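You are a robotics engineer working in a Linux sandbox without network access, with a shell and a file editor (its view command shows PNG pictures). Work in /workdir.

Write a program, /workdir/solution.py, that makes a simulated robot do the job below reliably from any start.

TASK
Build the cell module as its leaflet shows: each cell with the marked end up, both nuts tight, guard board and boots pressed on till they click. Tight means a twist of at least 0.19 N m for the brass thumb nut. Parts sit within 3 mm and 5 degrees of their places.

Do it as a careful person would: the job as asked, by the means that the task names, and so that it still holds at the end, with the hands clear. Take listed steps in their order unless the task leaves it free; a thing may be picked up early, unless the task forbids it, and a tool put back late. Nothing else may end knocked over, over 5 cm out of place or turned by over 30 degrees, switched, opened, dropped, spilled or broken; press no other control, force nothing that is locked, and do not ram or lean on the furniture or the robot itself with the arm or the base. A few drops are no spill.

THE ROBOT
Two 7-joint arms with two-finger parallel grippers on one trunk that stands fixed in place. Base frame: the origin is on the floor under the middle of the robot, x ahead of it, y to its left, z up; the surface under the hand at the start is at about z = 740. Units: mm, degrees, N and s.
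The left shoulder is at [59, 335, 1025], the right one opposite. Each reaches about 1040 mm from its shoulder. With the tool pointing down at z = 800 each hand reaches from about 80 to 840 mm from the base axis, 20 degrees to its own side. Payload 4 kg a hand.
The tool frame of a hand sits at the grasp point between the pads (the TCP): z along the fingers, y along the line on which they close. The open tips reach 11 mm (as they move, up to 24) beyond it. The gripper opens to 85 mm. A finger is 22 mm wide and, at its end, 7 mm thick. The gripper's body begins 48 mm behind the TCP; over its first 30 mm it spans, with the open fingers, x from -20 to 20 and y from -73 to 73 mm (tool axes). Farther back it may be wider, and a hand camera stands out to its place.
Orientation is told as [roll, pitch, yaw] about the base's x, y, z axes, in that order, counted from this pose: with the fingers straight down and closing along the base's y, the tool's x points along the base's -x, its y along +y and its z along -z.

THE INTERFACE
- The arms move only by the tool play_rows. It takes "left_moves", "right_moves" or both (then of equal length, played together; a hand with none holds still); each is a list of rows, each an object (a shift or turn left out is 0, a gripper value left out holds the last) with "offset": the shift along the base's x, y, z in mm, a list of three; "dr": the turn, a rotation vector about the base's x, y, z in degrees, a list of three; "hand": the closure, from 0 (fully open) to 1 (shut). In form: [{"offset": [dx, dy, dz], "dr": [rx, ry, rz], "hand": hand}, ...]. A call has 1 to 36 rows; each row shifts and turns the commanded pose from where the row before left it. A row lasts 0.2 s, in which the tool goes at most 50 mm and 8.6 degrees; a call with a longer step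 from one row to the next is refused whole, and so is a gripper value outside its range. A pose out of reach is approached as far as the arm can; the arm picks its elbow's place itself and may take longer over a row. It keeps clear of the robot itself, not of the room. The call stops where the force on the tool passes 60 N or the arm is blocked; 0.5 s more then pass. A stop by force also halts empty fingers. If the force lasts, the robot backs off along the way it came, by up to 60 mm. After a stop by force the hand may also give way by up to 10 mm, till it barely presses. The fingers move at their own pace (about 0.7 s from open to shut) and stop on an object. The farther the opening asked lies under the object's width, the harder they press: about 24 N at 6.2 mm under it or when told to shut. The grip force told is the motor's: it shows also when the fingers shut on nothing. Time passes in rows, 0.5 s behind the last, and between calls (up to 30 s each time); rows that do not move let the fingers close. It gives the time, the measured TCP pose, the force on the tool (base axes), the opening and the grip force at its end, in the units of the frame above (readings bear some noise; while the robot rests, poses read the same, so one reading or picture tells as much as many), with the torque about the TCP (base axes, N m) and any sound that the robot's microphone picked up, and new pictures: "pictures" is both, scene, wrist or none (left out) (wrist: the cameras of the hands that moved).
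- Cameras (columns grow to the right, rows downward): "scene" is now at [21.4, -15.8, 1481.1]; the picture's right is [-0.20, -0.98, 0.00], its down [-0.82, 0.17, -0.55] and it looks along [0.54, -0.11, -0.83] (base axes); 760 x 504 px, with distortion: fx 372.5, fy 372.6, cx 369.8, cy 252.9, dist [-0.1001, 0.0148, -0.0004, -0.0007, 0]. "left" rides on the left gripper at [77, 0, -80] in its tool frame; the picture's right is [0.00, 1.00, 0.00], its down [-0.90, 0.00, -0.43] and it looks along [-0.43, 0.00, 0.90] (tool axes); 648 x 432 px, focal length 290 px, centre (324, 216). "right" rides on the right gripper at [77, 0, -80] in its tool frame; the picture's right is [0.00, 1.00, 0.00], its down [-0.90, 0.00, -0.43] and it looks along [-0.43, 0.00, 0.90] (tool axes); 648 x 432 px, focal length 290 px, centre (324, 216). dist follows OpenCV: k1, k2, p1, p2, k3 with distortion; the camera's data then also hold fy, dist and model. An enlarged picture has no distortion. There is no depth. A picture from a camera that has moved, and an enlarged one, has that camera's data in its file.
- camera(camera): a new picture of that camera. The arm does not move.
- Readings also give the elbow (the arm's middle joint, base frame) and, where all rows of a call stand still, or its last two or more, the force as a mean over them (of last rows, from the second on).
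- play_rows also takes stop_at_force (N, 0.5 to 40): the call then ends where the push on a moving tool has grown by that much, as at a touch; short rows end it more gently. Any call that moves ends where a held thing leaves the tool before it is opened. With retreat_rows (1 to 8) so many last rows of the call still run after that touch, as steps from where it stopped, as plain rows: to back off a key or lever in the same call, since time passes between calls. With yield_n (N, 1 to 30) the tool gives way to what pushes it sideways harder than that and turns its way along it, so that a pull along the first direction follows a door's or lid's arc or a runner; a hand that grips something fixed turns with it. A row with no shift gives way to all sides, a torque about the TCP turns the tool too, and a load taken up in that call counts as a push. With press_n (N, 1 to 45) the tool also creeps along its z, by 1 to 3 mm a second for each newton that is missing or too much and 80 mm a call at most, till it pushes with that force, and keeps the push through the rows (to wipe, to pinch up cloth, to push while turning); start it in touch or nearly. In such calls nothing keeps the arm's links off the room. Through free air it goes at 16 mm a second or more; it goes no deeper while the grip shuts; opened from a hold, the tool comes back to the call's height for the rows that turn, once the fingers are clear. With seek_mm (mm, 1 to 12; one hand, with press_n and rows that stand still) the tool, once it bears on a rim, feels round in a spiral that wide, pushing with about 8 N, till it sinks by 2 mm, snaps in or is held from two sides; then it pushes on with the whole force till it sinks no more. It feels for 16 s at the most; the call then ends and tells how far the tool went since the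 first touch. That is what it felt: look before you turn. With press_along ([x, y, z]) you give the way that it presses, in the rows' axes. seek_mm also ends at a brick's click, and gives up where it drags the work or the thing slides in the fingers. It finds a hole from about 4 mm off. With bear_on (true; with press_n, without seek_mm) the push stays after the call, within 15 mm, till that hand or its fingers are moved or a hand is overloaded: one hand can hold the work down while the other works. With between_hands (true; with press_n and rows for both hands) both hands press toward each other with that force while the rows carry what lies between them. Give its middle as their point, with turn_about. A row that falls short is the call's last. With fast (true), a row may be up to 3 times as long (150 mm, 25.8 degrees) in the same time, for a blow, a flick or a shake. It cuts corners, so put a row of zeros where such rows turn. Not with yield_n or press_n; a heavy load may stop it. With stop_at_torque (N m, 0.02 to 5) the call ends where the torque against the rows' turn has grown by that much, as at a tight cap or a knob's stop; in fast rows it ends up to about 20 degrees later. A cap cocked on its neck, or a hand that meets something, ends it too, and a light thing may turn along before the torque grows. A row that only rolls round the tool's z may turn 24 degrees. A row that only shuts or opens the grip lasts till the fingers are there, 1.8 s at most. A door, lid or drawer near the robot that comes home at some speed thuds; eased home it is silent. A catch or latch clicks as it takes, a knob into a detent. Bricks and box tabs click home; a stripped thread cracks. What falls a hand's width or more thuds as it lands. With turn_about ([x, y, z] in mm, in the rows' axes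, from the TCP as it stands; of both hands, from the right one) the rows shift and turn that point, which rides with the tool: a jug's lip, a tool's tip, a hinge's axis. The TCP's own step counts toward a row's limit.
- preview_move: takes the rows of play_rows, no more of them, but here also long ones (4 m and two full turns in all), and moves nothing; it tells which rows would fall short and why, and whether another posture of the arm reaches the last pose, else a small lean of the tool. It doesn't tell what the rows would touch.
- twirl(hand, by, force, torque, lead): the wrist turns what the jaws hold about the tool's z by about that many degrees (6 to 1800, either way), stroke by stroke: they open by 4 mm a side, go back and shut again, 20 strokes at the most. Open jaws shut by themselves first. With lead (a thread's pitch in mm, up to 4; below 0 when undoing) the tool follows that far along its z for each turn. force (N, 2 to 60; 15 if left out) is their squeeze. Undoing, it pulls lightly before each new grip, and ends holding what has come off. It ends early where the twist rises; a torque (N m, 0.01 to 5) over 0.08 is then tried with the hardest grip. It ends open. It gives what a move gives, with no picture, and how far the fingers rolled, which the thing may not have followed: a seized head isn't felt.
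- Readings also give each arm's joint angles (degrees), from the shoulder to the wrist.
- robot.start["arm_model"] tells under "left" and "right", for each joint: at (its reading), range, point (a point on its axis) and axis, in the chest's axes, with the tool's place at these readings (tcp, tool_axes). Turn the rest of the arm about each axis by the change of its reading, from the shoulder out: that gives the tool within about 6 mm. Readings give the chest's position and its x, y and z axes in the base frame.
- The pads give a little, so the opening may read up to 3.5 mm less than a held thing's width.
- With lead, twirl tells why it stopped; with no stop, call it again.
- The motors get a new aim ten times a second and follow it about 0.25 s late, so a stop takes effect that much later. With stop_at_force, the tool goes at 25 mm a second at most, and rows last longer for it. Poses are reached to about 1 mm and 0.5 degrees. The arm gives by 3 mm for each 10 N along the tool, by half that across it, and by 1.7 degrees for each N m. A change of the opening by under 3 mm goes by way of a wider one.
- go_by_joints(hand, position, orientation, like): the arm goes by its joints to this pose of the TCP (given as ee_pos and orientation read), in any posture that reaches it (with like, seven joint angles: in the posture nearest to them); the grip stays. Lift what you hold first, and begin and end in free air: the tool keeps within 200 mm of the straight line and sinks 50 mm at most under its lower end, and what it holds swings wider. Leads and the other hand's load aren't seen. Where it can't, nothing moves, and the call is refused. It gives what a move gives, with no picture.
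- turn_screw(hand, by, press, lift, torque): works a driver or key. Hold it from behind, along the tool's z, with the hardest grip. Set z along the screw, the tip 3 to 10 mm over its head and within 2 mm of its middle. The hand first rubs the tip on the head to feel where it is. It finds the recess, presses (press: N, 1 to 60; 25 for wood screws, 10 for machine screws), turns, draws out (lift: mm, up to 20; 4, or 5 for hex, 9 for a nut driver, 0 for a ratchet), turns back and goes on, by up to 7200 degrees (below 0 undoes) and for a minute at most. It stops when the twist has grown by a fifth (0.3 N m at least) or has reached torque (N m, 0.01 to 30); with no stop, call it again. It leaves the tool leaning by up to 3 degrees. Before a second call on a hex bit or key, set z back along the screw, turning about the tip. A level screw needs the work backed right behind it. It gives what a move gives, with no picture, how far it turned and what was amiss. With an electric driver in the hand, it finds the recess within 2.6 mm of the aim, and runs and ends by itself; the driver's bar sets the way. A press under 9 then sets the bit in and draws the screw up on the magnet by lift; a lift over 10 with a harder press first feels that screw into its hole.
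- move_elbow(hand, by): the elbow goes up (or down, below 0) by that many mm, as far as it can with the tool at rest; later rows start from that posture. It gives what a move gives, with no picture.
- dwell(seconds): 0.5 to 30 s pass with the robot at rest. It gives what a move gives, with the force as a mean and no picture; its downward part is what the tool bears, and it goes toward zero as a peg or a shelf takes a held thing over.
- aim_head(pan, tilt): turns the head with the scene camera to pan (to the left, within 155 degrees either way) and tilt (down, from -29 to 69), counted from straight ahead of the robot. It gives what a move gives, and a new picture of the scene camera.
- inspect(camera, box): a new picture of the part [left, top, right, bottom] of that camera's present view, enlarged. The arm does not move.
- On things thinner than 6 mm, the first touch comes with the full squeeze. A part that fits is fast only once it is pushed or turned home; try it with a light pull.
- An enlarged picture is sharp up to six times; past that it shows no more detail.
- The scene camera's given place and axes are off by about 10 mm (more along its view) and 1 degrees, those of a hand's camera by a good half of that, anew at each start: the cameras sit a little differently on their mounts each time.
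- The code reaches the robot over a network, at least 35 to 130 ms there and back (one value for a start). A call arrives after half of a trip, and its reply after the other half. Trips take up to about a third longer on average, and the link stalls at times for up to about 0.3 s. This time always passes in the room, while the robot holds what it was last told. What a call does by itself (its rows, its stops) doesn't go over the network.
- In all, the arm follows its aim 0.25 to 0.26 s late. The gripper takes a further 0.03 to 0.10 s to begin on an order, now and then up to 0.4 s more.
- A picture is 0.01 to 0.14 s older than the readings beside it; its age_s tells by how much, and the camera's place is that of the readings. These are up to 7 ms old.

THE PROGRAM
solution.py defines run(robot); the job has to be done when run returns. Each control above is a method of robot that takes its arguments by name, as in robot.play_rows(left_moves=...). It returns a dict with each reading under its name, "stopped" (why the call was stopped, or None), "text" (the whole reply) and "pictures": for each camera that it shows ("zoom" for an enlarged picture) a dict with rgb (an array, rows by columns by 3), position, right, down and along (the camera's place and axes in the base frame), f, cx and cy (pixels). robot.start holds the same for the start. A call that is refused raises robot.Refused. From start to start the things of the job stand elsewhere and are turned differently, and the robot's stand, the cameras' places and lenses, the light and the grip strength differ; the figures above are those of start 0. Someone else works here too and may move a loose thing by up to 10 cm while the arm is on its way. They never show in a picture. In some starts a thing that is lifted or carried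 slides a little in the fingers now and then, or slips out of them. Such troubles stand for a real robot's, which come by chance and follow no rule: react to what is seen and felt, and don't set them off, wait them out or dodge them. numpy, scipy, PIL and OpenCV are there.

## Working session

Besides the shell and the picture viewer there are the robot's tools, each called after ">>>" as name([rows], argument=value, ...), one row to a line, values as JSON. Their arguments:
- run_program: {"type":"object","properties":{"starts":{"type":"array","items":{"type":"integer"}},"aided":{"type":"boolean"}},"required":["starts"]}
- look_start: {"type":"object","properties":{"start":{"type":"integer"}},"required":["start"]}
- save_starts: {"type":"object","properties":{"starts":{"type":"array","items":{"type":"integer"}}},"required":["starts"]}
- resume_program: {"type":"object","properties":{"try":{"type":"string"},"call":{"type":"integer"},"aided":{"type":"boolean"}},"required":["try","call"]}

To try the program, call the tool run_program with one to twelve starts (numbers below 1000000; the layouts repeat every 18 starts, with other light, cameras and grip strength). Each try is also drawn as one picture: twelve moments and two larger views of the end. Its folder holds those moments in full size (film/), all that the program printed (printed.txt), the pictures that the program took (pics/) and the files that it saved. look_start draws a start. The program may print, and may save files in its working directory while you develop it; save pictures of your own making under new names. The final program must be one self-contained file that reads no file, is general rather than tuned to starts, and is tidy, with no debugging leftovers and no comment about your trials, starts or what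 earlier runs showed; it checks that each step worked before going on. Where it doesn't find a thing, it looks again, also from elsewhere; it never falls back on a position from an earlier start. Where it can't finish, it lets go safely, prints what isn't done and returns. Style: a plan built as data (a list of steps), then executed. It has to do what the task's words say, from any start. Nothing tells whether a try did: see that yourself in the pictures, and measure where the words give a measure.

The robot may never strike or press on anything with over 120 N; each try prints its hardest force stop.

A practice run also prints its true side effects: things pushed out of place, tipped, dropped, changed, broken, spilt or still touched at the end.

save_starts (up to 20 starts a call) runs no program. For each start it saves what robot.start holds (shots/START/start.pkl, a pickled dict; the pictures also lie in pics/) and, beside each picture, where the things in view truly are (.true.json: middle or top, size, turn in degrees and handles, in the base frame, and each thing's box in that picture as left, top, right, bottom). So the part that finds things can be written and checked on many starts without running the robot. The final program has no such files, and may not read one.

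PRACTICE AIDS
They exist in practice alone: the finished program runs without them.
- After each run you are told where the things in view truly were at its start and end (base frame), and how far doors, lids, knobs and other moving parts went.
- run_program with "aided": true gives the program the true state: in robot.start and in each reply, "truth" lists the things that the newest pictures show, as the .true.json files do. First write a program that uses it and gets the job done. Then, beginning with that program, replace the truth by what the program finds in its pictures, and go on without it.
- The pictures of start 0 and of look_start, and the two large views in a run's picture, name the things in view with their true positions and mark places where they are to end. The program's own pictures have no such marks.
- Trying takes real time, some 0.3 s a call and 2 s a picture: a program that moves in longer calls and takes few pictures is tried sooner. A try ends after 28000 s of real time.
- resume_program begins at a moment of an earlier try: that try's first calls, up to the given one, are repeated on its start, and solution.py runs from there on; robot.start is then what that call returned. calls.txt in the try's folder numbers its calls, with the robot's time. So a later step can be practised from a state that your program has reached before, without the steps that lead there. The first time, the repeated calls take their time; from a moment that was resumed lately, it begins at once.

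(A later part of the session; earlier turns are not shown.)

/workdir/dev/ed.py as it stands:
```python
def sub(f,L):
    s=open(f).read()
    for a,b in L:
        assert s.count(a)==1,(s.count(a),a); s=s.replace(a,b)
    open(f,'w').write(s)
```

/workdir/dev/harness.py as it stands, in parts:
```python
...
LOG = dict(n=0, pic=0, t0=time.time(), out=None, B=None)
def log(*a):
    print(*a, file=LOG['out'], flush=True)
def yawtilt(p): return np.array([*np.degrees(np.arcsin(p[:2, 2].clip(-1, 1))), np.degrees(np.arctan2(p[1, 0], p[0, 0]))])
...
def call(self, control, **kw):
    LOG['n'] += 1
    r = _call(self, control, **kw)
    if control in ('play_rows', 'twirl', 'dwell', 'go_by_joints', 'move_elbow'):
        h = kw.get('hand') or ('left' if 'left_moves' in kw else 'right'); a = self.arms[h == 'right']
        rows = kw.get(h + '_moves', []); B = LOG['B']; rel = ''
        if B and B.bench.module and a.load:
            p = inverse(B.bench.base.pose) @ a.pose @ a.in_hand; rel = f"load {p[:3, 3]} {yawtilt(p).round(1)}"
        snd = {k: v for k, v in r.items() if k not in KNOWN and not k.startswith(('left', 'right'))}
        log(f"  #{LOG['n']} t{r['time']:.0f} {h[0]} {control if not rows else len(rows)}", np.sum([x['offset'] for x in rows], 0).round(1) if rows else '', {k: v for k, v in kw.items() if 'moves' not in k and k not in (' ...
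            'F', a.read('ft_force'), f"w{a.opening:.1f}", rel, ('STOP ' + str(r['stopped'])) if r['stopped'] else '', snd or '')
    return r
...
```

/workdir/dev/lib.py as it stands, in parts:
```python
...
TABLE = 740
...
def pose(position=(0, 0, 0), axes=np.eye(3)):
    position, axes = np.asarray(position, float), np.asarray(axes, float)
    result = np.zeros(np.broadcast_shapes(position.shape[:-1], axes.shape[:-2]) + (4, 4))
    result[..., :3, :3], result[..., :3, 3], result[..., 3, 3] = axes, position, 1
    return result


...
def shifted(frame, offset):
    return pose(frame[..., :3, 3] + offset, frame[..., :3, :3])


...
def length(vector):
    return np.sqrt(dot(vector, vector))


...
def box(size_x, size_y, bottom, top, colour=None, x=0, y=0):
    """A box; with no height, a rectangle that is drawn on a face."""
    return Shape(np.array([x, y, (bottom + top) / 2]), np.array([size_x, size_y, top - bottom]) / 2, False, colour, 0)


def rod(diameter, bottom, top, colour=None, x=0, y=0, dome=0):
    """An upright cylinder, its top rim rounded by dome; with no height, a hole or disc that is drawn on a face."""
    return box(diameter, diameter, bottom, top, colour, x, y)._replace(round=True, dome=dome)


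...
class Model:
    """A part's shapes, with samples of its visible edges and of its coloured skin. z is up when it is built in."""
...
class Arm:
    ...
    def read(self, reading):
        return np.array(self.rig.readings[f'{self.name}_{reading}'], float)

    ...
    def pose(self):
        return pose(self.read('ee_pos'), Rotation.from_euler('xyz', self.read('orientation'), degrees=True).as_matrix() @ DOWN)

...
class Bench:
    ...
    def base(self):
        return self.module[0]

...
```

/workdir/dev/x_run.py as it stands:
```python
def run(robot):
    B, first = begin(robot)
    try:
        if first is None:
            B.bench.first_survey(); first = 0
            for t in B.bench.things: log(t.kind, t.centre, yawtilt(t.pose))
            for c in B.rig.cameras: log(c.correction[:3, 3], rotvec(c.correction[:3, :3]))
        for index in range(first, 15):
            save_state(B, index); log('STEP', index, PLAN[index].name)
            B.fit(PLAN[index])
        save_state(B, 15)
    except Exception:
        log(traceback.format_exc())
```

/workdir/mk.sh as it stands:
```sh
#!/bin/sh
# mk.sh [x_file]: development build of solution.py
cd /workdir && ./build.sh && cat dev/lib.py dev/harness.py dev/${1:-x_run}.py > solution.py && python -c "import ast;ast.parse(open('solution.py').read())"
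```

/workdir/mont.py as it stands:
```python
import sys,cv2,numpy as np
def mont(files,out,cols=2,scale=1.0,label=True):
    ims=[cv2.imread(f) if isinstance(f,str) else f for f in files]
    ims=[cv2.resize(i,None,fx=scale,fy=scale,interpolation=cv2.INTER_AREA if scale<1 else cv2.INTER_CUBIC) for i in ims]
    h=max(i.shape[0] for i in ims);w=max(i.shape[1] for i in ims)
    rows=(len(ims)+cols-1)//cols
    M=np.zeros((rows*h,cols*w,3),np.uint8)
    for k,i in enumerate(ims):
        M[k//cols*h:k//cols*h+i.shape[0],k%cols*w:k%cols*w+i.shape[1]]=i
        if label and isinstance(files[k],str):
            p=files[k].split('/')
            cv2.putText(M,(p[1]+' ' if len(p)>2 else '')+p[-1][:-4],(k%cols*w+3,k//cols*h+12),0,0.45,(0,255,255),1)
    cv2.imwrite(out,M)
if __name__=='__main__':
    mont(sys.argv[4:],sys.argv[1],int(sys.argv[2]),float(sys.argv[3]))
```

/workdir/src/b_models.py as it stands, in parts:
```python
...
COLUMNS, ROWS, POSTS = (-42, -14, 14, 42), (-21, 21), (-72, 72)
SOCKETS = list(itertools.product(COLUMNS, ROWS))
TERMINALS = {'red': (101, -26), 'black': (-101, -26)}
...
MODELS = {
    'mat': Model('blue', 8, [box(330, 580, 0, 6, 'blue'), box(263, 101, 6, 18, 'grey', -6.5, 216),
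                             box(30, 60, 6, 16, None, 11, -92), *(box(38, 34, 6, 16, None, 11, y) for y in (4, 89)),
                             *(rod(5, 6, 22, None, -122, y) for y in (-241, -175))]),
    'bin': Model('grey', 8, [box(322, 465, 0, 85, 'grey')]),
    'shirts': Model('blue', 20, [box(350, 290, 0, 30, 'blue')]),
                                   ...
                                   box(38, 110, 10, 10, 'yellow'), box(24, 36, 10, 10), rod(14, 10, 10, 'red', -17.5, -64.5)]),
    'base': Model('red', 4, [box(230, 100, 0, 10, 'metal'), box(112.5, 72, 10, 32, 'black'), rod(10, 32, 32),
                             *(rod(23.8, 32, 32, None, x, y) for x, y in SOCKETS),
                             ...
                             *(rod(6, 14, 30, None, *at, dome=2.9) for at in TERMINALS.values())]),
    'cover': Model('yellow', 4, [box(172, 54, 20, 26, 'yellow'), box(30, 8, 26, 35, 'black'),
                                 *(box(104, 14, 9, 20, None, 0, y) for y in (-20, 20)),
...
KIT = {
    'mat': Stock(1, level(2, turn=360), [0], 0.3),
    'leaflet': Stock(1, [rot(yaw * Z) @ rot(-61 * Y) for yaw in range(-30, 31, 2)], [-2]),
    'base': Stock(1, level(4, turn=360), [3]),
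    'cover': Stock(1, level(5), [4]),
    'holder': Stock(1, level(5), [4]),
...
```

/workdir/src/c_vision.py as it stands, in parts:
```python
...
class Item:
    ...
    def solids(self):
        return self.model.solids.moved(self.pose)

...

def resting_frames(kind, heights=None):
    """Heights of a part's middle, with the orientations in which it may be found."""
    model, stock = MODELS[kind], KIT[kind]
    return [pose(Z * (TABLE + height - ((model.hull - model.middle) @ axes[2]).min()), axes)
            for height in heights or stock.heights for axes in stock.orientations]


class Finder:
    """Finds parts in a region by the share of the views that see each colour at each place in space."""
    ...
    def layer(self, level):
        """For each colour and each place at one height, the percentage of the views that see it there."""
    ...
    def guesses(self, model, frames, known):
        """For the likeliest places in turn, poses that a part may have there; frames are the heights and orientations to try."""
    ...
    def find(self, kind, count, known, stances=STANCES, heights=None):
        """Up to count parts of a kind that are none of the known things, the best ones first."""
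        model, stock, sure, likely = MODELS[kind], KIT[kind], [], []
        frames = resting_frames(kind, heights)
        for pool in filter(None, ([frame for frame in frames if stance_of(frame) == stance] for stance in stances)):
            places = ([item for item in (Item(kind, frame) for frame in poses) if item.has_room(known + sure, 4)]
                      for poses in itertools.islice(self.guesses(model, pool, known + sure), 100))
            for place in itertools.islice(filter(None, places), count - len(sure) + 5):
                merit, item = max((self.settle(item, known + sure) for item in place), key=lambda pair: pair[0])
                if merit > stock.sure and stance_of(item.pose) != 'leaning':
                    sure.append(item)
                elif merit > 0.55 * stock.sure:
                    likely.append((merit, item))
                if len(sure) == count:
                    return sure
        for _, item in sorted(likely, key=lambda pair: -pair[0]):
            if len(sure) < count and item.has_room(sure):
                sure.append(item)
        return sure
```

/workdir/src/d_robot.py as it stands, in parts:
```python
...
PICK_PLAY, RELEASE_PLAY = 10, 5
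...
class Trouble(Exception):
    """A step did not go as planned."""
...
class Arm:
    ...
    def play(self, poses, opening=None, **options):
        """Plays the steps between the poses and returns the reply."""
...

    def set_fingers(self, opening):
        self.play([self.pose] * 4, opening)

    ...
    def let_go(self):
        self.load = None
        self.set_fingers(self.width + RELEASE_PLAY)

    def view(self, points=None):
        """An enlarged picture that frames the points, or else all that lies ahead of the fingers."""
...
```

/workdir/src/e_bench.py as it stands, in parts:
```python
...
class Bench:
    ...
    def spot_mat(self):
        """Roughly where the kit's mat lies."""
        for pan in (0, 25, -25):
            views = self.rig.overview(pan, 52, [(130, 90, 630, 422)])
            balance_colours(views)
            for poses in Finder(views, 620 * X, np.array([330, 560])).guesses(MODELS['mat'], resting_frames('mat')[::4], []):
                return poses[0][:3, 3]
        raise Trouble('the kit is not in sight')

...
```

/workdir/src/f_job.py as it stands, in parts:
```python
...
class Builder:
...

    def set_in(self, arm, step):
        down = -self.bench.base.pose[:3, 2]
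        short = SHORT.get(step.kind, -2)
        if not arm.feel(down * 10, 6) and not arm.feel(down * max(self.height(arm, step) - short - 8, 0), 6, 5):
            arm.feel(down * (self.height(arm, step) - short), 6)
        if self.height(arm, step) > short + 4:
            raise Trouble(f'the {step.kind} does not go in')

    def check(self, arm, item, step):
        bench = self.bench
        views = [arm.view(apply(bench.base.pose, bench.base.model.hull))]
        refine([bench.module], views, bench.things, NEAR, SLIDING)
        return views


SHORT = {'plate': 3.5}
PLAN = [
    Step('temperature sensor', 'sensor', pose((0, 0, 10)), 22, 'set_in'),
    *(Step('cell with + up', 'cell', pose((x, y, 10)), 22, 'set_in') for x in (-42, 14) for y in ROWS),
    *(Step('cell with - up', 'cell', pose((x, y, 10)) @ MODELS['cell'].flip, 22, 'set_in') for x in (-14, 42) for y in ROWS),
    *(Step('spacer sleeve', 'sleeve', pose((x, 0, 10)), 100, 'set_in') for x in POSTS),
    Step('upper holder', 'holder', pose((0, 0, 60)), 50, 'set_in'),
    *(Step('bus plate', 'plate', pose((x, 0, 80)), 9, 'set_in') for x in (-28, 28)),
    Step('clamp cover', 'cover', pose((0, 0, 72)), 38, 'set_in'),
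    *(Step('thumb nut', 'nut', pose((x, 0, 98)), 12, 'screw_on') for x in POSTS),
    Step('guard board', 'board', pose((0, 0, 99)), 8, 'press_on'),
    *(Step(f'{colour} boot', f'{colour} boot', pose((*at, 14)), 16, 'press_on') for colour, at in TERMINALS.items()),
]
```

View /workdir/pics/m.png

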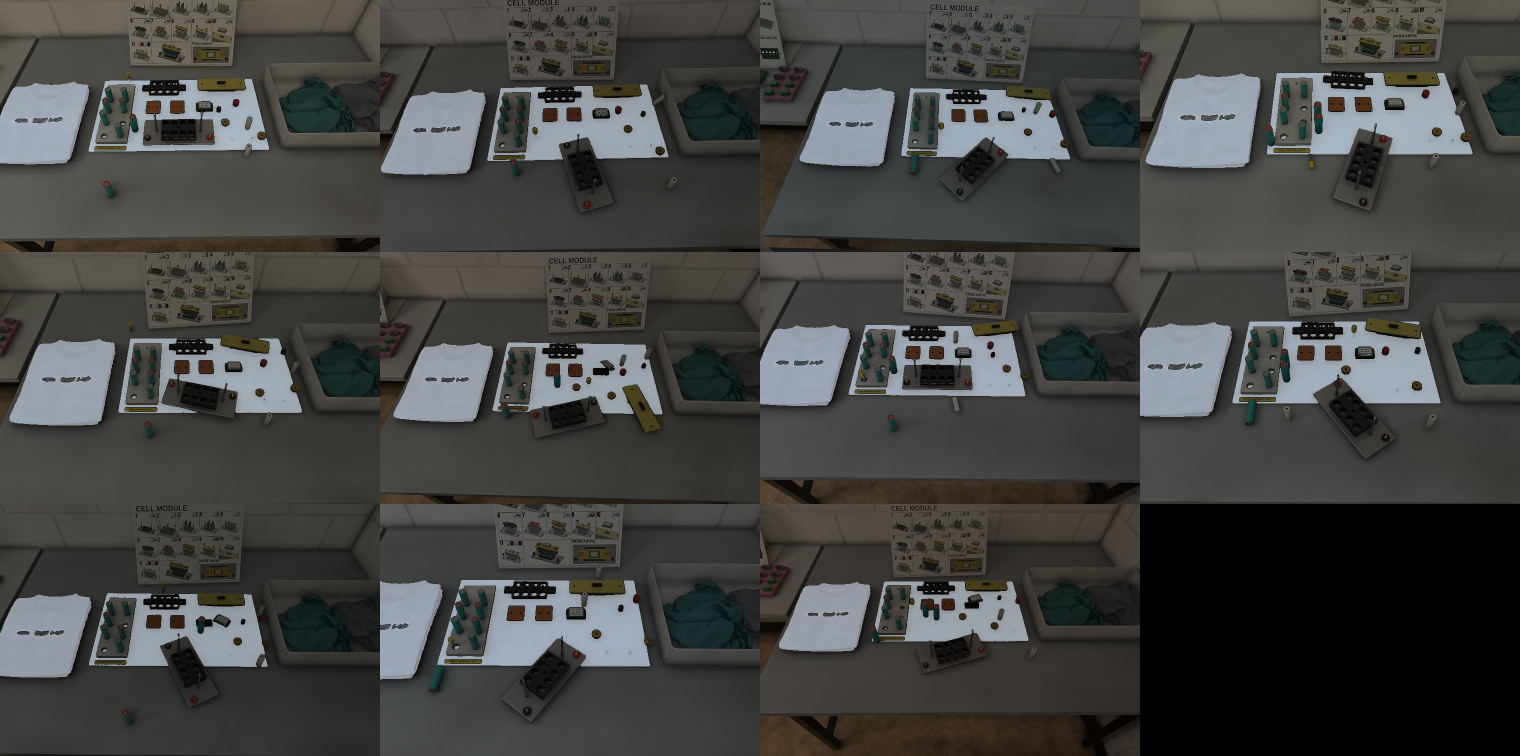

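```bash
cd /workdir && tail -4 runs/013_start15/calls.txt | cut -c1-200; head -5 runs/013_start15/calls.txt | cut -c1-200; python - <<'EOF'
import sys; sys.path.insert(0,'dev')
from ed import sub
sub('src/e_bench.py',[("""            for poses in Finder(views, 620 * X, np.array([330, 560])).guesses(MODELS['mat'], resting_frames('mat')[::4], []):
                return poses[0][:3, 3]
""","""            finder = Finder(views, 620 * X, np.array([400, 700]))
            blue = cv2.morphologyEx(finder.layer(2)[MODELS['mat'].key], cv2.MORPH_CLOSE, np.ones((3, 3)))
            for outline in cv2.findContours(blue, cv2.RETR_EXTERNAL, cv2.CHAIN_APPROX_SIMPLE)[0]:
                middle, sides, _ = cv2.minAreaRect(np.float32(outline * finder.GRID + finder.corner))
                if np.abs(sorted(sides) / MODELS['mat'].solids.halves[0, :2] - 2).max() < 0.4:
                    return np.append(middle, TABLE)
""")])
sub('src/c_vision.py',[("""        frames = resting_frames(kind, heights)
""","""        frames = [pose(Z * (TABLE + height - ((model.hull - model.middle) @ axes[2]).min()), axes)
                  for height in heights or stock.heights for axes in stock.orientations]
"""),('''def resting_frames(kind, heights=None):
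    """Heights of a part's middle, with the orientations in which it may be found."""
    model, stock = MODELS[kind], KIT[kind]
    return [pose(Z * (TABLE + height - ((model.hull - model.middle) @ axes[2]).min()), axes)
            for height in heights or stock.heights for axes in stock.orientations]


''','')])
s=open('src/b_models.py').read()
i=s.index("    'base': Model"); j=s.index("    'cover': Model")
s=s[:i]+"""    'base': Model('red', 4, [box(230, 100, 0, 11, 'metal'), box(112.2, 71.8, 11, 33.5, 'black'), rod(10, 33.5, 33.5),
                             *(rod(23.4, 33.5, 33.5, None, x, y) for x, y in SOCKETS),
                             *(rod(5.6, 11, 110.5, None, x, dome=2.7) for x in POSTS),
                             *(rod(20.6, 11, 15.2, colour, *at) for colour, at in TERMINALS.items()),
                             *(rod(6, 15.2, 30.7, None, *at, dome=2.9) for at in TERMINALS.values())]),
"""+s[j:]
open('src/b_models.py','w').write(s)
sub('src/f_job.py',[("pose((0, 0, 10))","pose((0, 0, 12))"),("pose((x, y, 10)), 22","pose((x, y, 12)), 22"),("pose((x, y, 10)) @","pose((x, y, 12)) @"),("pose((x, 0, 10)), 100","pose((x, 0, 12)), 98"),
("pose((0, 0, 60)), 50","pose((0, 0, 62)), 48"),("pose((x, 0, 80))","pose((x, 0, 82))"),("pose((0, 0, 72)), 38","pose((0, 0, 74)), 36"),("pose((x, 0, 98)), 12","pose((x, 0, 100)), 10"),("pose((0, 0, 99))","pose((0, 0, 101))"),("pose((*at, 14)), 16","pose((*at, 15)), 16")])
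EOF
cat > solution.py <<'EOF'
def run(robot):
    def show(r): print({k:v for k,v in r.items() if k.startswith('left_') and 'joint' not in k and 'elbow' not in k}, r['time'], r['stopped'])
    show(robot.start)
    for i in range(2):
        show(robot.play_rows(left_moves=[{'offset':[0,0,-1.5]},{},{},{}]))
    r=robot.play_rows(left_moves=[{}]*5,press_n=8,seek_mm=3); print(r['text'])
    r=robot.play_rows(left_moves=[{}]*5,press_n=8); show(r)
    print(sorted(robot.start))
EOF
```

```text
136 308.0 s inspect
137 309.4 s play_rows
138 310.5 s play_rows
139 312.4 s play_rows
1 4.3 s play_rows
2 8.6 s play_rows
3 9.7 s aim_head
4 9.8 s inspect
5 12.9 s play_rows
```

>>> resume_program(try="013_start15", call=139)

```text
start 15: the program ran to its end; ended at 335 s after 4 calls; force stops 0; side effects: cm cell0 is still touched; picture: runs/014_start15/film.png
truly, at the start (base frame, mm): module base middle [575.0, 10.0, 801.0], turned -90.0 degrees; temperature sensor middle [829.0, 202.0, 769.0], turned -163.0 degrees; teal cell middle [363.0, 204.0, 775.0], turned 114.0 degrees; teal cell middle [666.0, 200.0, 781.0], turned 137.0 degrees; teal cell middle [560.0, 200.0, 781.0], turned -176.0 degrees; teal cell middle [719.0, 255.0, 781.0], turned -129.0 degrees; teal cell middle [592.0, 156.0, 781.0], turned -3.0 degrees; teal cell middle [666.0, 255.0, 781.0], turned -35.0 degrees; teal cell middle [613.0, 255.0, 781.0], turned 12.0 degrees; teal cell middle [719.0, 200.0, 781.0], turned 59.0 degrees; spacer sleeve middle [596.0, -222.0, 771.0], turned 21.0 degrees; spacer sleeve middle [493.0, -204.0, 765.0], turned 36.0 degrees; upper cell holder middle [787.0, 65.0, 760.0], turned -90.0 degrees; copper bus plate middle [685.0, 100.0, 757.0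], turned -90.0 degrees; copper bus plate middle [685.0, 15.0, 757.0], turned -90.0 degrees; clamp cover middle [787.0, -150.0, 764.0], turned -90.0 degrees
truly, at the end (base frame, mm): module base middle [575.0, 10.0, 801.0], turned -90.0 degrees; temperature sensor middle [575.0, 10.0, 781.0], turned -101.0 degrees; teal cell middle [595.0, -3.0, 793.0], turned 168.0 degrees; teal cell middle [554.0, 52.0, 793.0], turned -47.0 degrees; teal cell middle [560.0, 200.0, 781.0], turned -176.0 degrees; teal cell middle [719.0, 255.0, 781.0], turned -129.0 degrees; teal cell middle [596.0, 52.0, 793.0], turned 117.0 degrees; teal cell middle [554.0, -4.0, 793.0], turned 149.0 degrees; teal cell middle [613.0, 255.0, 781.0], turned 12.0 degrees; teal cell middle [719.0, 200.0, 781.0], turned 59.0 degrees; spacer sleeve middle [596.0, -222.0, 771.0], turned 21.0 degrees; spacer sleeve middle [493.0, -204.0, 765.0], turned 36.0 degrees; upper cell holder middle [787.0, 65.0, 760.0], turned -90.0 degrees; copper bus plate middle [685.0, 100.0, 757.0], turned -90.0 degrees; copper bus plate middle [685.0, 15.0, 757.0], turned -90.0 degrees; clamp cover middle [787.0, -150.0, 764.0], turned -90.0 degrees
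.0, -3.7, 850.6], 'left_orientation': [-0.1, -5.5, -170.2], 'left_ft_force': [-0.2, 0.4, -0.6], 'left_ft_torque': [0.03, 0.07, -0.02], 'left_opening': 21.3, 'left_finger_force': 32.6} 312.4 stopped in row 5 (left hand): the force on the tool changed by as much as was asked; the commanded pose now lies on the row's line, as far along as the tool got
{'left_ee_pos': [599.5, -3.4, 849.6], 'left_orientation': [0.2, -5.7, -170.2], 'left_ft_force': [-1.7, 1.4, 0.2], 'left_mean force': [-2.47, 1.35, 0.71], 'left_ft_torque': [0.11, 0.22, 0.0], 'left_opening': 21.3, 'left_finger_force': 32.3} 313.8 None
{'left_ee_pos': [599.6, -3.4, 847.9], 'left_orientation': [0.1, -5.7, -170.2], 'left_ft_force': [-3.1, 1.2, -0.1], 'left_mean force': [-2.64, 1.69, -0.49], 'left_ft_torque': [0.16, 0.19, 0.01], 'left_opening': 21.3, 'left_finger_force': 32.6} 315.1 None
time: 333.5
left_ee_pos: [597.0, -1.6, 830.1]
left_orientation: [1.8, -3.9, -170.1]
left_ft_force: [2.2, -3.5, 6.5]
left_mean force: [-0.15, 0.7, 6.48]
left_ft_torque: [-0.1, -0.05, -0.02]
left_opening: 21.3
left_finger_force: 32.4
left_joint angles: [37.7, 56.9, 19.7, 56.6, -21.3, 71.6, -28.9]
left_elbow: [346.3, 119.0, 1254.1]
right_ee_pos: [399.5, -503.8, 1084.1]
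right_orientation: [0.1, -0.1, -89.9]
right_ft_force: [0.4, -0.5, 0.8]
right_mean force: [0.0, -0.03, 0.03]
right_ft_torque: [0.02, 0.03, 0.0]
right_opening: 85.1
right_finger_force: 0.1
right_joint angles: [-24.3, 9.5, 3.6, 89.0, -0.6, 81.4, 118.1]
right_elbow: [122.3, -363.7, 1441.0]
left joints allow a turn about the tool's z of: [230.0, -160.0]
the left tool went since the first touch: [-1.9, 2.2, 0.1]
chest position: [-0.0, 0.0, 1024.9]
chest axes: [[1.0, 0.0, 0.0001], [0.0, 1.0, 0.0], [-0.0001, 0.0, 1.0]]
head pan, tilt: [27.5, 49.1]
{'left_ee_pos': [597.3, -1.6, 830.0], 'left_orientation': [1.8, -4.2, -170.6], 'left_ft_force': [1.6, -0.8, 7.6], 'left_mean force': [1.23, -1.94, 7.08], 'left_ft_torque': [-0.02, 0.0, 0.01], 'left_opening': 21.3, 'left_finger_force': 32.8} 335.1 None
['arm_model', 'chest axes', 'chest position', 'head pan, tilt', "left joints allow a turn about the tool's z of", 'left_ee_pos', 'left_elbow', 'left_finger_force', 'left_ft_force', 'left_ft_torque', 'left_joint angles', 'left_opening', 'left_orientation', 'pictures', 'right_ee_pos', 'right_elbow', 'right_finger_force', 'right_ft_force', 'right_ft_torque', 'right_joint angles', 'right_opening', 'right_orientation', 'stopped', 'stopped in row 5 (left hand)', 'text', 'time']
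```

```bash
cd /workdir && python - <<'EOF'
import sys; sys.path.insert(0,'dev')
from ed import sub
sub('src/d_robot.py',[("    def set_fingers(self",'''    def press(self, direction, force, seconds, **options):
        """Creeps along a direction till it pushes with a force, having given way to any push from the side."""
        push = self.read('mean force')
        eased = shifted(self.pose, 0.2 * (push - direction * (push @ direction)) * (length(np.cross(push, direction)) > 1.5))
        return self.play([self.pose] + [eased] * int(np.clip(seconds / 0.2, 4, 36)), press_n=force, press_along=direction.tolist(), **options)

    def set_fingers(self'''),
("""        self.load = None
        self.set_fingers(self.width + RELEASE_PLAY)
""","""        self.load = None
        self.play([self.pose, shifted(self.pose, 0.2 * self.read('mean force'))])
        self.set_fingers(self.width + RELEASE_PLAY)
""")])
s=open('src/f_job.py').read()
i=s.index("    def set_in("); j=s.index("    def check(")
s=s[:i]+'''    def set_in(self, arm, step):
        down, goal = -self.bench.base.pose[:3, 2], SHORT.get(step.kind, 0) + 2
        arm.press(down, 8, 0.8)
        stalls = 0
        while (height := self.height(arm, step)) > goal:
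            if stalls == 3:
                raise Trouble(f'the {step.kind} does not go in')
            arm.press(down, 15 if stalls else 8, min(height, 30) / 16, **({'seek_mm': 3} if stalls == 2 else {}))
            stalls += self.height(arm, step) > height - 1
        arm.press(down, 6, 0.8)

'''+s[j:]
open('src/f_job.py','w').write(s)
sub('dev/harness.py',[("('STOP ' + str(r['stopped']))","('STOP ' + str(r['stopped'])[:110])"),("'F', a.read('ft_force')","'F', np.round(r.get(h + '_mean force', a.read('ft_force')), 1)"),("not k.startswith(('left', 'right'))","not k.startswith(('left', 'right', 'stopped'))"),
("f\"load {p[:3, 3]} {yawtilt(p).round(1)}\"","f\"L{p[:3, 3].round(1)}{yawtilt(p).round(1)}\""),
("    print(*a, file=LOG['out'], flush=True)","    import re; print(re.sub(r'(?<=\\S) +', ' ', ' '.join(map(str, a))).replace('[ ', '[').replace(' ]', ']').replace(\"'\", ''), file=LOG['out'], flush=True)")])
EOF
sed -i 's/range(first, 15)/range(first, 15)/' dev/x_run.py; ./mk.sh
```

```text
(no output)
```

>>> run_program(starts=[15,6], aided=true)

```text
start 15: the program ran to its end; ended at 529 s after 274 calls; force stops 0; side effects: cm frame is still touched; picture: runs/015_start15/film.png
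truly, at the start (base frame, mm): module base middle [575.0, 10.0, 801.0], turned -90.0 degrees; temperature sensor middle [829.0, 202.0, 769.0], turned -163.0 degrees; teal cell middle [363.0, 204.0, 775.0], turned 114.0 degrees; teal cell middle [666.0, 200.0, 781.0], turned 137.0 degrees; teal cell middle [560.0, 200.0, 781.0], turned -176.0 degrees; teal cell middle [719.0, 255.0, 781.0], turned -129.0 degrees; teal cell middle [592.0, 156.0, 781.0], turned -3.0 degrees; teal cell middle [666.0, 255.0, 781.0], turned -35.0 degrees; teal cell middle [613.0, 255.0, 781.0], turned 12.0 degrees; teal cell middle [719.0, 200.0, 781.0], turned 59.0 degrees; spacer sleeve middle [596.0, -222.0, 771.0], turned 21.0 degrees; spacer sleeve middle [493.0, -204.0, 765.0], turned 36.0 degrees; upper cell holder middle [787.0, 65.0, 760.0], turned -90.0 degrees; copper bus plate middle [685.0, 100.0, 757.0], turned -90.0 degrees; copper bus plate middle [685.0, 15.0, 757.0], turned -90.0 degrees; clamp cover middle [787.0, -150.0, 764.0], turned -90.0 degrees
truly, at the end (base frame, mm): module base middle [575.0, 10.0, 801.0], turned -90.0 degrees; temperature sensor middle [575.0, 10.0, 781.0], turned -98.0 degrees; teal cell middle [596.0, -4.0, 793.0], turned 31.0 degrees; teal cell middle [554.0, -4.0, 793.0], turned 44.0 degrees; teal cell middle [596.0, 24.0, 793.0], turned 30.0 degrees; teal cell middle [554.0, -32.0, 793.0], turned -176.0 degrees; teal cell middle [555.0, 52.0, 793.0], turned 26.0 degrees; teal cell middle [596.0, 52.0, 793.0], turned -23.0 degrees; teal cell middle [554.0, 24.0, 793.0], turned -33.0 degrees; teal cell middle [596.0, -32.0, 793.0], turned 95.0 degrees; spacer sleeve middle [575.0, 82.0, 783.0], turned -17.0 degrees; spacer sleeve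 middle [576.0, -62.0, 783.0], turned 1.0 degrees; upper cell holder middle [758.0, 75.0, 760.0], turned -91.0 degrees; copper bus plate middle [685.0, 100.0, 757.0], turned -90.0 degrees; copper bus plate middle [685.0, 15.0, 757.0], turned -90.0 degrees; clamp cover middle [787.0, -150.0, 764.0], turned -90.0 degrees

start 6: the program ran to its end; ended at 595 s after 289 calls; force stops 0; side effects: cm bus1 is still touched; picture: runs/015_start6/film.png
truly, at the start (base frame, mm): module base middle [508.0, -58.0, 801.0], turned 76.0 degrees; temperature sensor middle [834.0, 201.0, 763.0], turned -95.0 degrees; teal cell middle [384.0, 97.0, 775.0], turned -73.0 degrees; teal cell middle [616.0, 100.0, 781.0], turned 137.0 degrees; teal cell middle [510.0, 100.0, 781.0], turned -176.0 degrees; teal cell middle [669.0, 155.0, 781.0], turned -129.0 degrees; teal cell middle [563.0, 100.0, 781.0], turned -82.0 degrees; teal cell middle [616.0, 155.0, 781.0], turned -35.0 degrees; teal cell middle [563.0, 155.0, 781.0], turned 12.0 degrees; teal cell middle [669.0, 100.0, 781.0], turned 59.0 degrees; spacer sleeve middle [625.0, -391.0, 765.0], turned 32.0 degrees; spacer sleeve middle [423.0, -256.0, 765.0], turned -1.0 degrees; upper cell holder middle [737.0, -35.0, 760.0], turned -90.0 degrees; copper bus plate middle [635.0, 0.0, 757.0], turned -90.0 degrees; copper bus plate middle [635.0, -85.0, 757.0], turned -90.0 degrees; clamp cover middle [739.0, -235.0, 764.0], turned 76.0 degrees
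truly, at the end (base frame, mm): module base middle [508.0, -58.0, 801.0], turned 76.0 degrees; temperature sensor middle [508.0, -58.0, 781.0], turned 166.0 degrees; teal cell middle [519.0, -104.0, 793.0], turned -19.0 degrees; teal cell middle [478.0, -94.0, 793.0], turned 130.0 degrees; teal cell middle [525.0, -77.0, 793.0], turned 174.0 degrees; teal cell middle [485.0, -67.0, 793.0], turned 87.0 degrees; teal cell middle [532.0, -50.0, 793.0], turned -171.0 degrees; teal cell middle [491.0, -40.0, 793.0], turned 46.0 degrees; teal cell middle [498.0, -13.0, 793.0], turned 67.0 degrees; teal cell middle [539.0, -22.0, 793.0], turned -90.0 degrees; spacer sleeve middle [491.0, -128.0, 783.0], turned 179.0 degrees; spacer sleeve middle [525.0, 12.0, 783.0], turned 32.0 degrees; upper cell holder middle [509.0, -58.0, 822.0], turned 76.0 degrees; copper bus plate middle [635.0, 0.0, 757.0], turned -90.0 degrees; copper bus plate middle [634.0, -85.0, 757.0], turned -90.0 degrees; clamp cover middle [739.0, -235.0, 764.0], turned 76.0 degrees
```

```bash
cd /workdir; sed -n '/STEP 11/,$p' runs/015_start15/out.txt | cut -c1-220| grep -v '^  File\|^    '; echo; sed -n '/STEP 8/,$p' runs/015_start6/out.txt | cut -c1-220 | grep -v '^  File\|^    '; grep -h "press_n: 15" runs/015*/out.txt
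```

```text
STEP 11 upper holder
  #269 t520 r 18 [-176.7 -442.4 211.2] F [-0.3 -0.1 -0.] w21.0 
  #270 t525 l 21 [378.2 -439.2 -246.1] F [0.3 0. -0.8] w44.1 
  fit45 pick holder at [787. 65.6 760.2] moved [-0.05 0.14 -0.02] [0. 0. -0.07] agree [0.79 1.]
  #272 t526 l 3 [-1.3 -0.5 -27.7] F [-0.1 0. -0.5] w44.1 
  #273 t528 l 6 [0.3 -1.1 -27.3] {stop_at_force: 6} F [0.4 -0.5 -0.6] w43.3 
  #274 t529 l 3 [0. 0. 0.] F [0.2 -0.4 1.] w24.6 
Traceback (most recent call last):
<run_path>.Trouble: the fingers did not get hold of the holder


STEP 8 cell with - up
  #207 t443 l 14 [24.1 180.4 -14.9] F [0. -0. -0.5] w30.6 
  fit33 pick cell at [563.8 155.1 781.] moved [0.35 0.02 0.] [0. 0. 0.] agree [0.64 0.97]
  #209 t445 l 3 [-0.1 0.5 -26.7] F [-0.2 -0.2 -0.8] w30.6 
  #210 t447 l 6 [0.9 -0.5 -27.2] {stop_at_force: 6} F [0.1 -0.3 0.4] w30.6 
  #211 t448 l 3 [0. 0. 0.] F [0. 0. 0.2] w20.6 
  #212 t450 l 5 [0. 0. 25.] F [-0.3 -0.3 -0.4] w20.6 L[220.5 -3.7 93.8][-0.3 -1. -54.9] 
  #213 t454 l 16 [-66.8 -167.4 33.] F [0.3 0.1 -1.2] w20.6 L[41.9 21.8 127.3][-0. -0.5 -0.4] 
  fit34 measure cell at [496.8 -12.3 838.4] moved [-0.31 0.29 -0.78] [-0.87 0.83 0.] agree [0.71 0.95]
  fit35 measure base at [508.2 -58.4 802.1] moved [0.08 -0.04 -0.01] [0. -0. 0.06] agree [0.69 0.77]
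  #216 t456 l 3 [0.6 -1.1 -13.5] F [0.3 0.1 -1.] w20.6 L[41.8 20.9 112.8][-0.1 0.2 0.] 
  #217 t457 l 3 [-0. 0.2 -4.8] F [-0.2 -0.1 -0.7] w20.6 L[42.4 20.7 108.2][-0.1 0.2 0.] 
  #218 t458 l 4 [0. 0. 0.] {press_n: 8} F [0. 0.4 -0.7] w20.6 L[42.5 20.6 94.8][0.1 0.2 0.] 
  #219 t460 l 4 [0. 0. 0.] {press_n: 8} F [-0.1 1. -0.4] w20.6 L[42.9 20.9 82.][-0.1 0.2 0.] 
  #220 t461 l 4 [0. 0. 0.] {press_n: 6} F [-1.2 2.2 4.7] w20.6 L[42.9 20.8 80.2][-0.1 0.2 -0.1] 
  #221 t462 l 1 [-0.2 0.4 0.9] F [-1.6 1.3 3.6] w20.6 
  #222 t464 l 3 [0. 0. 0.] F [0. -0.1 0.1] w25.4 
  #223 t466 l 7 [-0.1 -0. 60.] F [0.1 0.2 0.2] w25.4 
  fit36 check base at [508.2 -58.5 802.1] moved [-0.06 -0.05 -0.01] [0. -0. 0.04] agree [0.71 0.73]
STATE 9 call 224 real 329s cpu 81s
STEP 9 spacer sleeve
  #225 t476 l 19 [-96.2 517.9 195.2] F [-0.1 0.3 0.1] w25.4 
  #226 t483 r 29 [229.8 112.9 -229.9] F [0.2 0. -0.2] w25.3 
  fit37 pick sleeve at [625.2 -390.6 765.1] moved [0.26 0.31 0.] [-0. -0. -0.] agree [0.59 0.98]
  #228 t484 r 3 [-0.5 0.3 -27.4] F [0. -0. -0.6] w25.3 
  #229 t486 r 6 [0.3 -0.1 -27.9] {stop_at_force: 6} F [0.3 0.1 -0.1] w25.3 
  #230 t488 r 3 [0. 0. 0.] F [0.1 0.1 1.] w15.7 
  #231 t490 r 5 [0. 0. 25.] F [0. 0.2 0.4] w15.7 L[-295.7 -190.4 17.2][0.3 -0.2 -149.4] 
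  #232 t496 r 28 [-135. 261.7 108.7] F [-0.2 0.5 -0.1] w15.7 L[-72.7 -0.3 126.9][0.2 -0.2 -0.4] 
  fit38 measure sleeve at [489.8 -129.5 897.8] moved [-1.4 -0.27 -0.8] [0.13 -0.01 -0.01] agree [0.63 0.74]
  fit39 measure base at [508.1 -58.3 802.1] moved [-0.05 0.14 -0.01] [0.01 -0. -0.14] agree [0.76 0.66]
  #235 t498 r 3 [0.8 1.2 -7.1] F [0. -0. -0.2] w15.7 L[-71.6 0.3 119.2][-0. 0.2 0.2] 
  #236 t499 r 3 [0.4 -0.4 -5.2] F [0.2 -0.2 -0.2] w15.7 L[-72.2 -0.2 113.4][0.2 -0.2 -0.1] 
  #237 t500 r 4 [0. 0. 0.] {press_n: 8} F [-0.1 -0.2 -0.] w15.7 L[-72.2 -0.1 101.4][0.2 -0.2 -0.1] 
  #238 t503 r 9 [0. 0. 0.] {press_n: 8} F [-0. -0.3 -0.1] w15.7 L[-72.1 -0.1 71.1][0.1 -0.1 -0.1] 
  #239 t505 r 9 [0. 0. 0.] {press_n: 8} F [-0.4 0. 0.] w15.7 L[-72.5 0.3 41.2][0.2 -0.2 -0.1] 
  #240 t508 r 9 [0. 0. 0.] {press_n: 8} F [-0.6 -0.3 0.2] w15.7 L[-72.5 0.3 12.8][0.2 -0.2 -0.1] 
  #241 t509 r 4 [0. 0. 0.] {press_n: 6} F [-1.7 -1.1 4.6] w15.7 L[-72.5 0. 10.3][0.1 -0. -0.1] 
  #242 t510 r 1 [-0.3 -0.2 0.9] F [-1.9 -0.9 4.7] w15.7 
  #243 t512 r 3 [0. 0. 0.] F [-0.2 0.2 0.] w20.4 
  #244 t514 r 6 [-0.1 -0.1 60.] F [-0.2 0.1 0.2] w20.4 
  fit40 check base at [508. -58.5 802.] moved [-0.08 -0.18 -0.01] [0.01 0. -0.] agree [0.75 0.65]
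STATE 10 call 245 real 366s cpu 88s
STEP 10 spacer sleeve
  #246 t521 r 11 [-67.1 -126.8 -20.6] F [0.3 -0.1 -0.6] w26.3 
  fit41 pick sleeve at [422.1 -256.1 765.3] moved [-0.29 0.02 0.] [-0. -0. 0.] agree [0.64 0.98]
  #248 t522 r 3 [-0.6 -0.6 -26.9] F [0.1 0. -0.9] w26.3 
  #249 t524 r 6 [0.5 -0.4 -27.6] {stop_at_force: 6} F [0.5 -0.1 0.1] w26.3 
  #250 t525 r 3 [0. 0. 0.] F [0. 0.1 0.1] w15.4 
  #251 t527 r 5 [0. 0. 25.] F [-0.1 0.2 -0.1] w15.4 L[-212.5 35.8 18.6][0.1 -0.3 -32.4] 
  #252 t531 r 15 [101.3 268.5 107.9] F [0.2 0.3 0.3] w15.4 L[71.8 -0.8 125.7][0. 0. -0.1] 
  fit42 measure sleeve at [525.8 10.9 897.9] moved [0.21 -0.1 0.28] [-0.09 -0.74 0.] agree [0.63 0.72]
  fit43 measure base at [508.6 -58.2 802.] moved [0.56 0.3 -0.] [-0. -0. 0.11] agree [0.71 0.87]
  #255 t533 r 3 [-0. 0.8 -7.] F [-0.1 0. -0.4] w15.4 L[72. -0.1 118.6][-0. 0.2 0.2] 
  #256 t534 r 3 [0.2 -0. -4.6] F [-0.2 0.1 0.] w15.4 L[72.4 0.7 114.9][-0.1 -0.1 -0.] 
  #257 t535 r 4 [0. 0. 0.] {press_n: 8} F [-0.1 0.1 -0.3] w15.4 L[72. 0.8 101.][-0. -0.1 -0.] 
  #258 t538 r 9 [0. 0. 0.] {press_n: 8} F [0. 0. -0.2] w15.4 L[72.1 0.6 70.4][-0. -0.1 -0.] 
  #259 t540 r 9 [0. 0. 0.] {press_n: 8} F [-0. -0.1 -0.3] w15.4 L[72.1 0.8 41.][-0. -0.1 -0.] 
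  #260 t543 r 9 [0. 0. 0.] {press_n: 8} F [0.1 -0.2 -0.1] w15.4 L[72.3 0.6 11.5][-0.1 -0.1 -0.] 
  #261 t544 r 4 [0. 0. 0.] {press_n: 6} F [-1.3 -0.7 5.2] w15.4 L[72.3 0.5 11.5][-0.1 0. -0.1] 
  #262 t545 r 1 [-0.3 -0.1 1.] F [-1.3 -1. 4.2] w15.4 
  #263 t546 r 3 [0. 0. 0.] F [0. 0. 0.2] w20.5 
  #264 t548 r 6 [-0.1 -0.1 60.] F [-0.2 -0.6 -0.1] w20.5 
  fit44 check base at [508.3 -58.2 802.] moved [-0.25 -0.02 -0.01] [-0. 0. 0.09] agree [0.7 0.88]
STATE 11 call 265 real 396s cpu 93s
STEP 11 upper holder
  #266 t556 r 31 [211.9 -53.7 -56.3] F [0.1 0.3 0.] w82.8 
  fit45 pick holder at [737.3 -34.3 760.5] moved [0.12 0.52 0.01] [0. -0. 0.11] agree [0.77 1.]
  #268 t558 r 3 [0.4 -0.3 -26.4] F [-0.4 0.2 -0.4] w82.8 
  #269 t560 r 6 [-0. 0.1 -28.4] {stop_at_force: 6} F [0.1 0.4 0.6] w82.8 
  #270 t561 r 3 [0. 0. 0.] F [-0.1 -0.3 1.4] w71.9 
  #271 t563 r 5 [0. 0. 25.] F [0.2 0. -0.5] w71.9 L[76.4 -216.3 22.2][0.4 -0.6 -166.3] 
  #272 t571 r 35 [-228.7 -12.3 103.3] F [0.1 0.1 -1.1] w71.9 L[-0.3 0. 126.2][0.2 -0.1 -0.3] 
  fit46 measure holder at [507. -59.4 883.8] moved [-1.11 -0.84 -3.73] [-0.02 0.26 -0.08] agree [0.78 0.99]
  fit47 measure base at [508. -58. 802.] moved [-0.29 0.24 -0.] [-0. -0. 0.12] agree [0.68 0.66]
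  #275 t573 r 3 [0.7 1.3 -3.5] F [0.2 0.1 -0.6] w71.9 L[0.3 -0.1 119.][-0.2 0.1 0.3] 
  #276 t574 r 3 [-0. -0.3 -5.1] F [0. 0. -0.6] w71.9 L[-0.6 -0.2 114.][0.2 0.2 -0.2] 
  #277 t575 r 4 [0. 0. 0.] {press_n: 8} F [0. 0.2 -0.7] w71.9 L[-0.5 -0.2 100.2][0.2 0.2 -0.1] 
  #278 t578 r 9 [0. 0. 0.] {press_n: 8} F [-0.1 0.1 -0.9] w71.9 L[-0.4 -0.3 70.1][0.2 0.2 -0.2] 
  #279 t579 r 4 [0. 0. 0.] {press_n: 8} F [-0.3 -0. 2.1] w71.9 L[-0.1 -0.6 61.4][0.2 0.2 -0.2] 
  #280 t581 r 4 [0. 0. 0.] {press_n: 6} F [-1.2 -0.8 5.7] w71.9 L[-0.1 -0.6 61.4][0.2 0.2 -0.2] 
  #281 t581 r 1 [-0.2 -0.1 1.1] F [-1.3 -0.7 3.9] w71.9 
  #282 t584 r 3 [0. 0. 0.] F [-0.2 0.3 0.1] w77.5 
  #283 t585 r 6 [-0.1 -0.1 60.] F [0. -0.1 0.2] w77.5 
  fit48 check base at [508.2 -57.6 802.] moved [0.18 0.41 -0.01] [0. -0. -0.16] agree [0.58 0.65]
STATE 12 call 284 real 422s cpu 95s
STEP 12 bus plate
  #285 t590 r 11 [125.5 -33.5 -58.3] F [-0. -0.2 -0.8] w66.4 
  fit49 pick plate at [635.1 -84.8 757.6] moved [0.17 -0.18 0.] [-0. -0. -0.05] agree [0.76 0.93]
  #287 t592 r 3 [1. 0.8 -28.] F [0.2 0.3 -0.5] w66.4 
  #288 t594 r 6 [-0.5 -0.8 -27.] {stop_at_force: 6} F [-0.2 0.2 -0.1] w66.4 
  #289 t595 r 3 [0. 0. 0.] F [0.5 -0.2 3.4] w47.7 
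Traceback (most recent call last):
<run_path>.Trouble: the fingers did not get hold of the plate
```

```bash
cd /workdir && ls runs/015_start15/film; python mont.py pics/m.png 3 0.8 runs/015_start15/fit045.jpg runs/015_start6/fit046.jpg runs/015_start6/fit047.jpg runs/015_start6/fit048.jpg runs/015_start6/fit049.jpg runs/015_start6/fit045.jpg
```

```text
00_0s.png
01_15s.png
02_48s.png
03_71s.png
04_134s.png
05_168s.png
06_214s.png
07_259s.png
08_323s.png
09_379s.png
10_470s.png
11_529s.png
```

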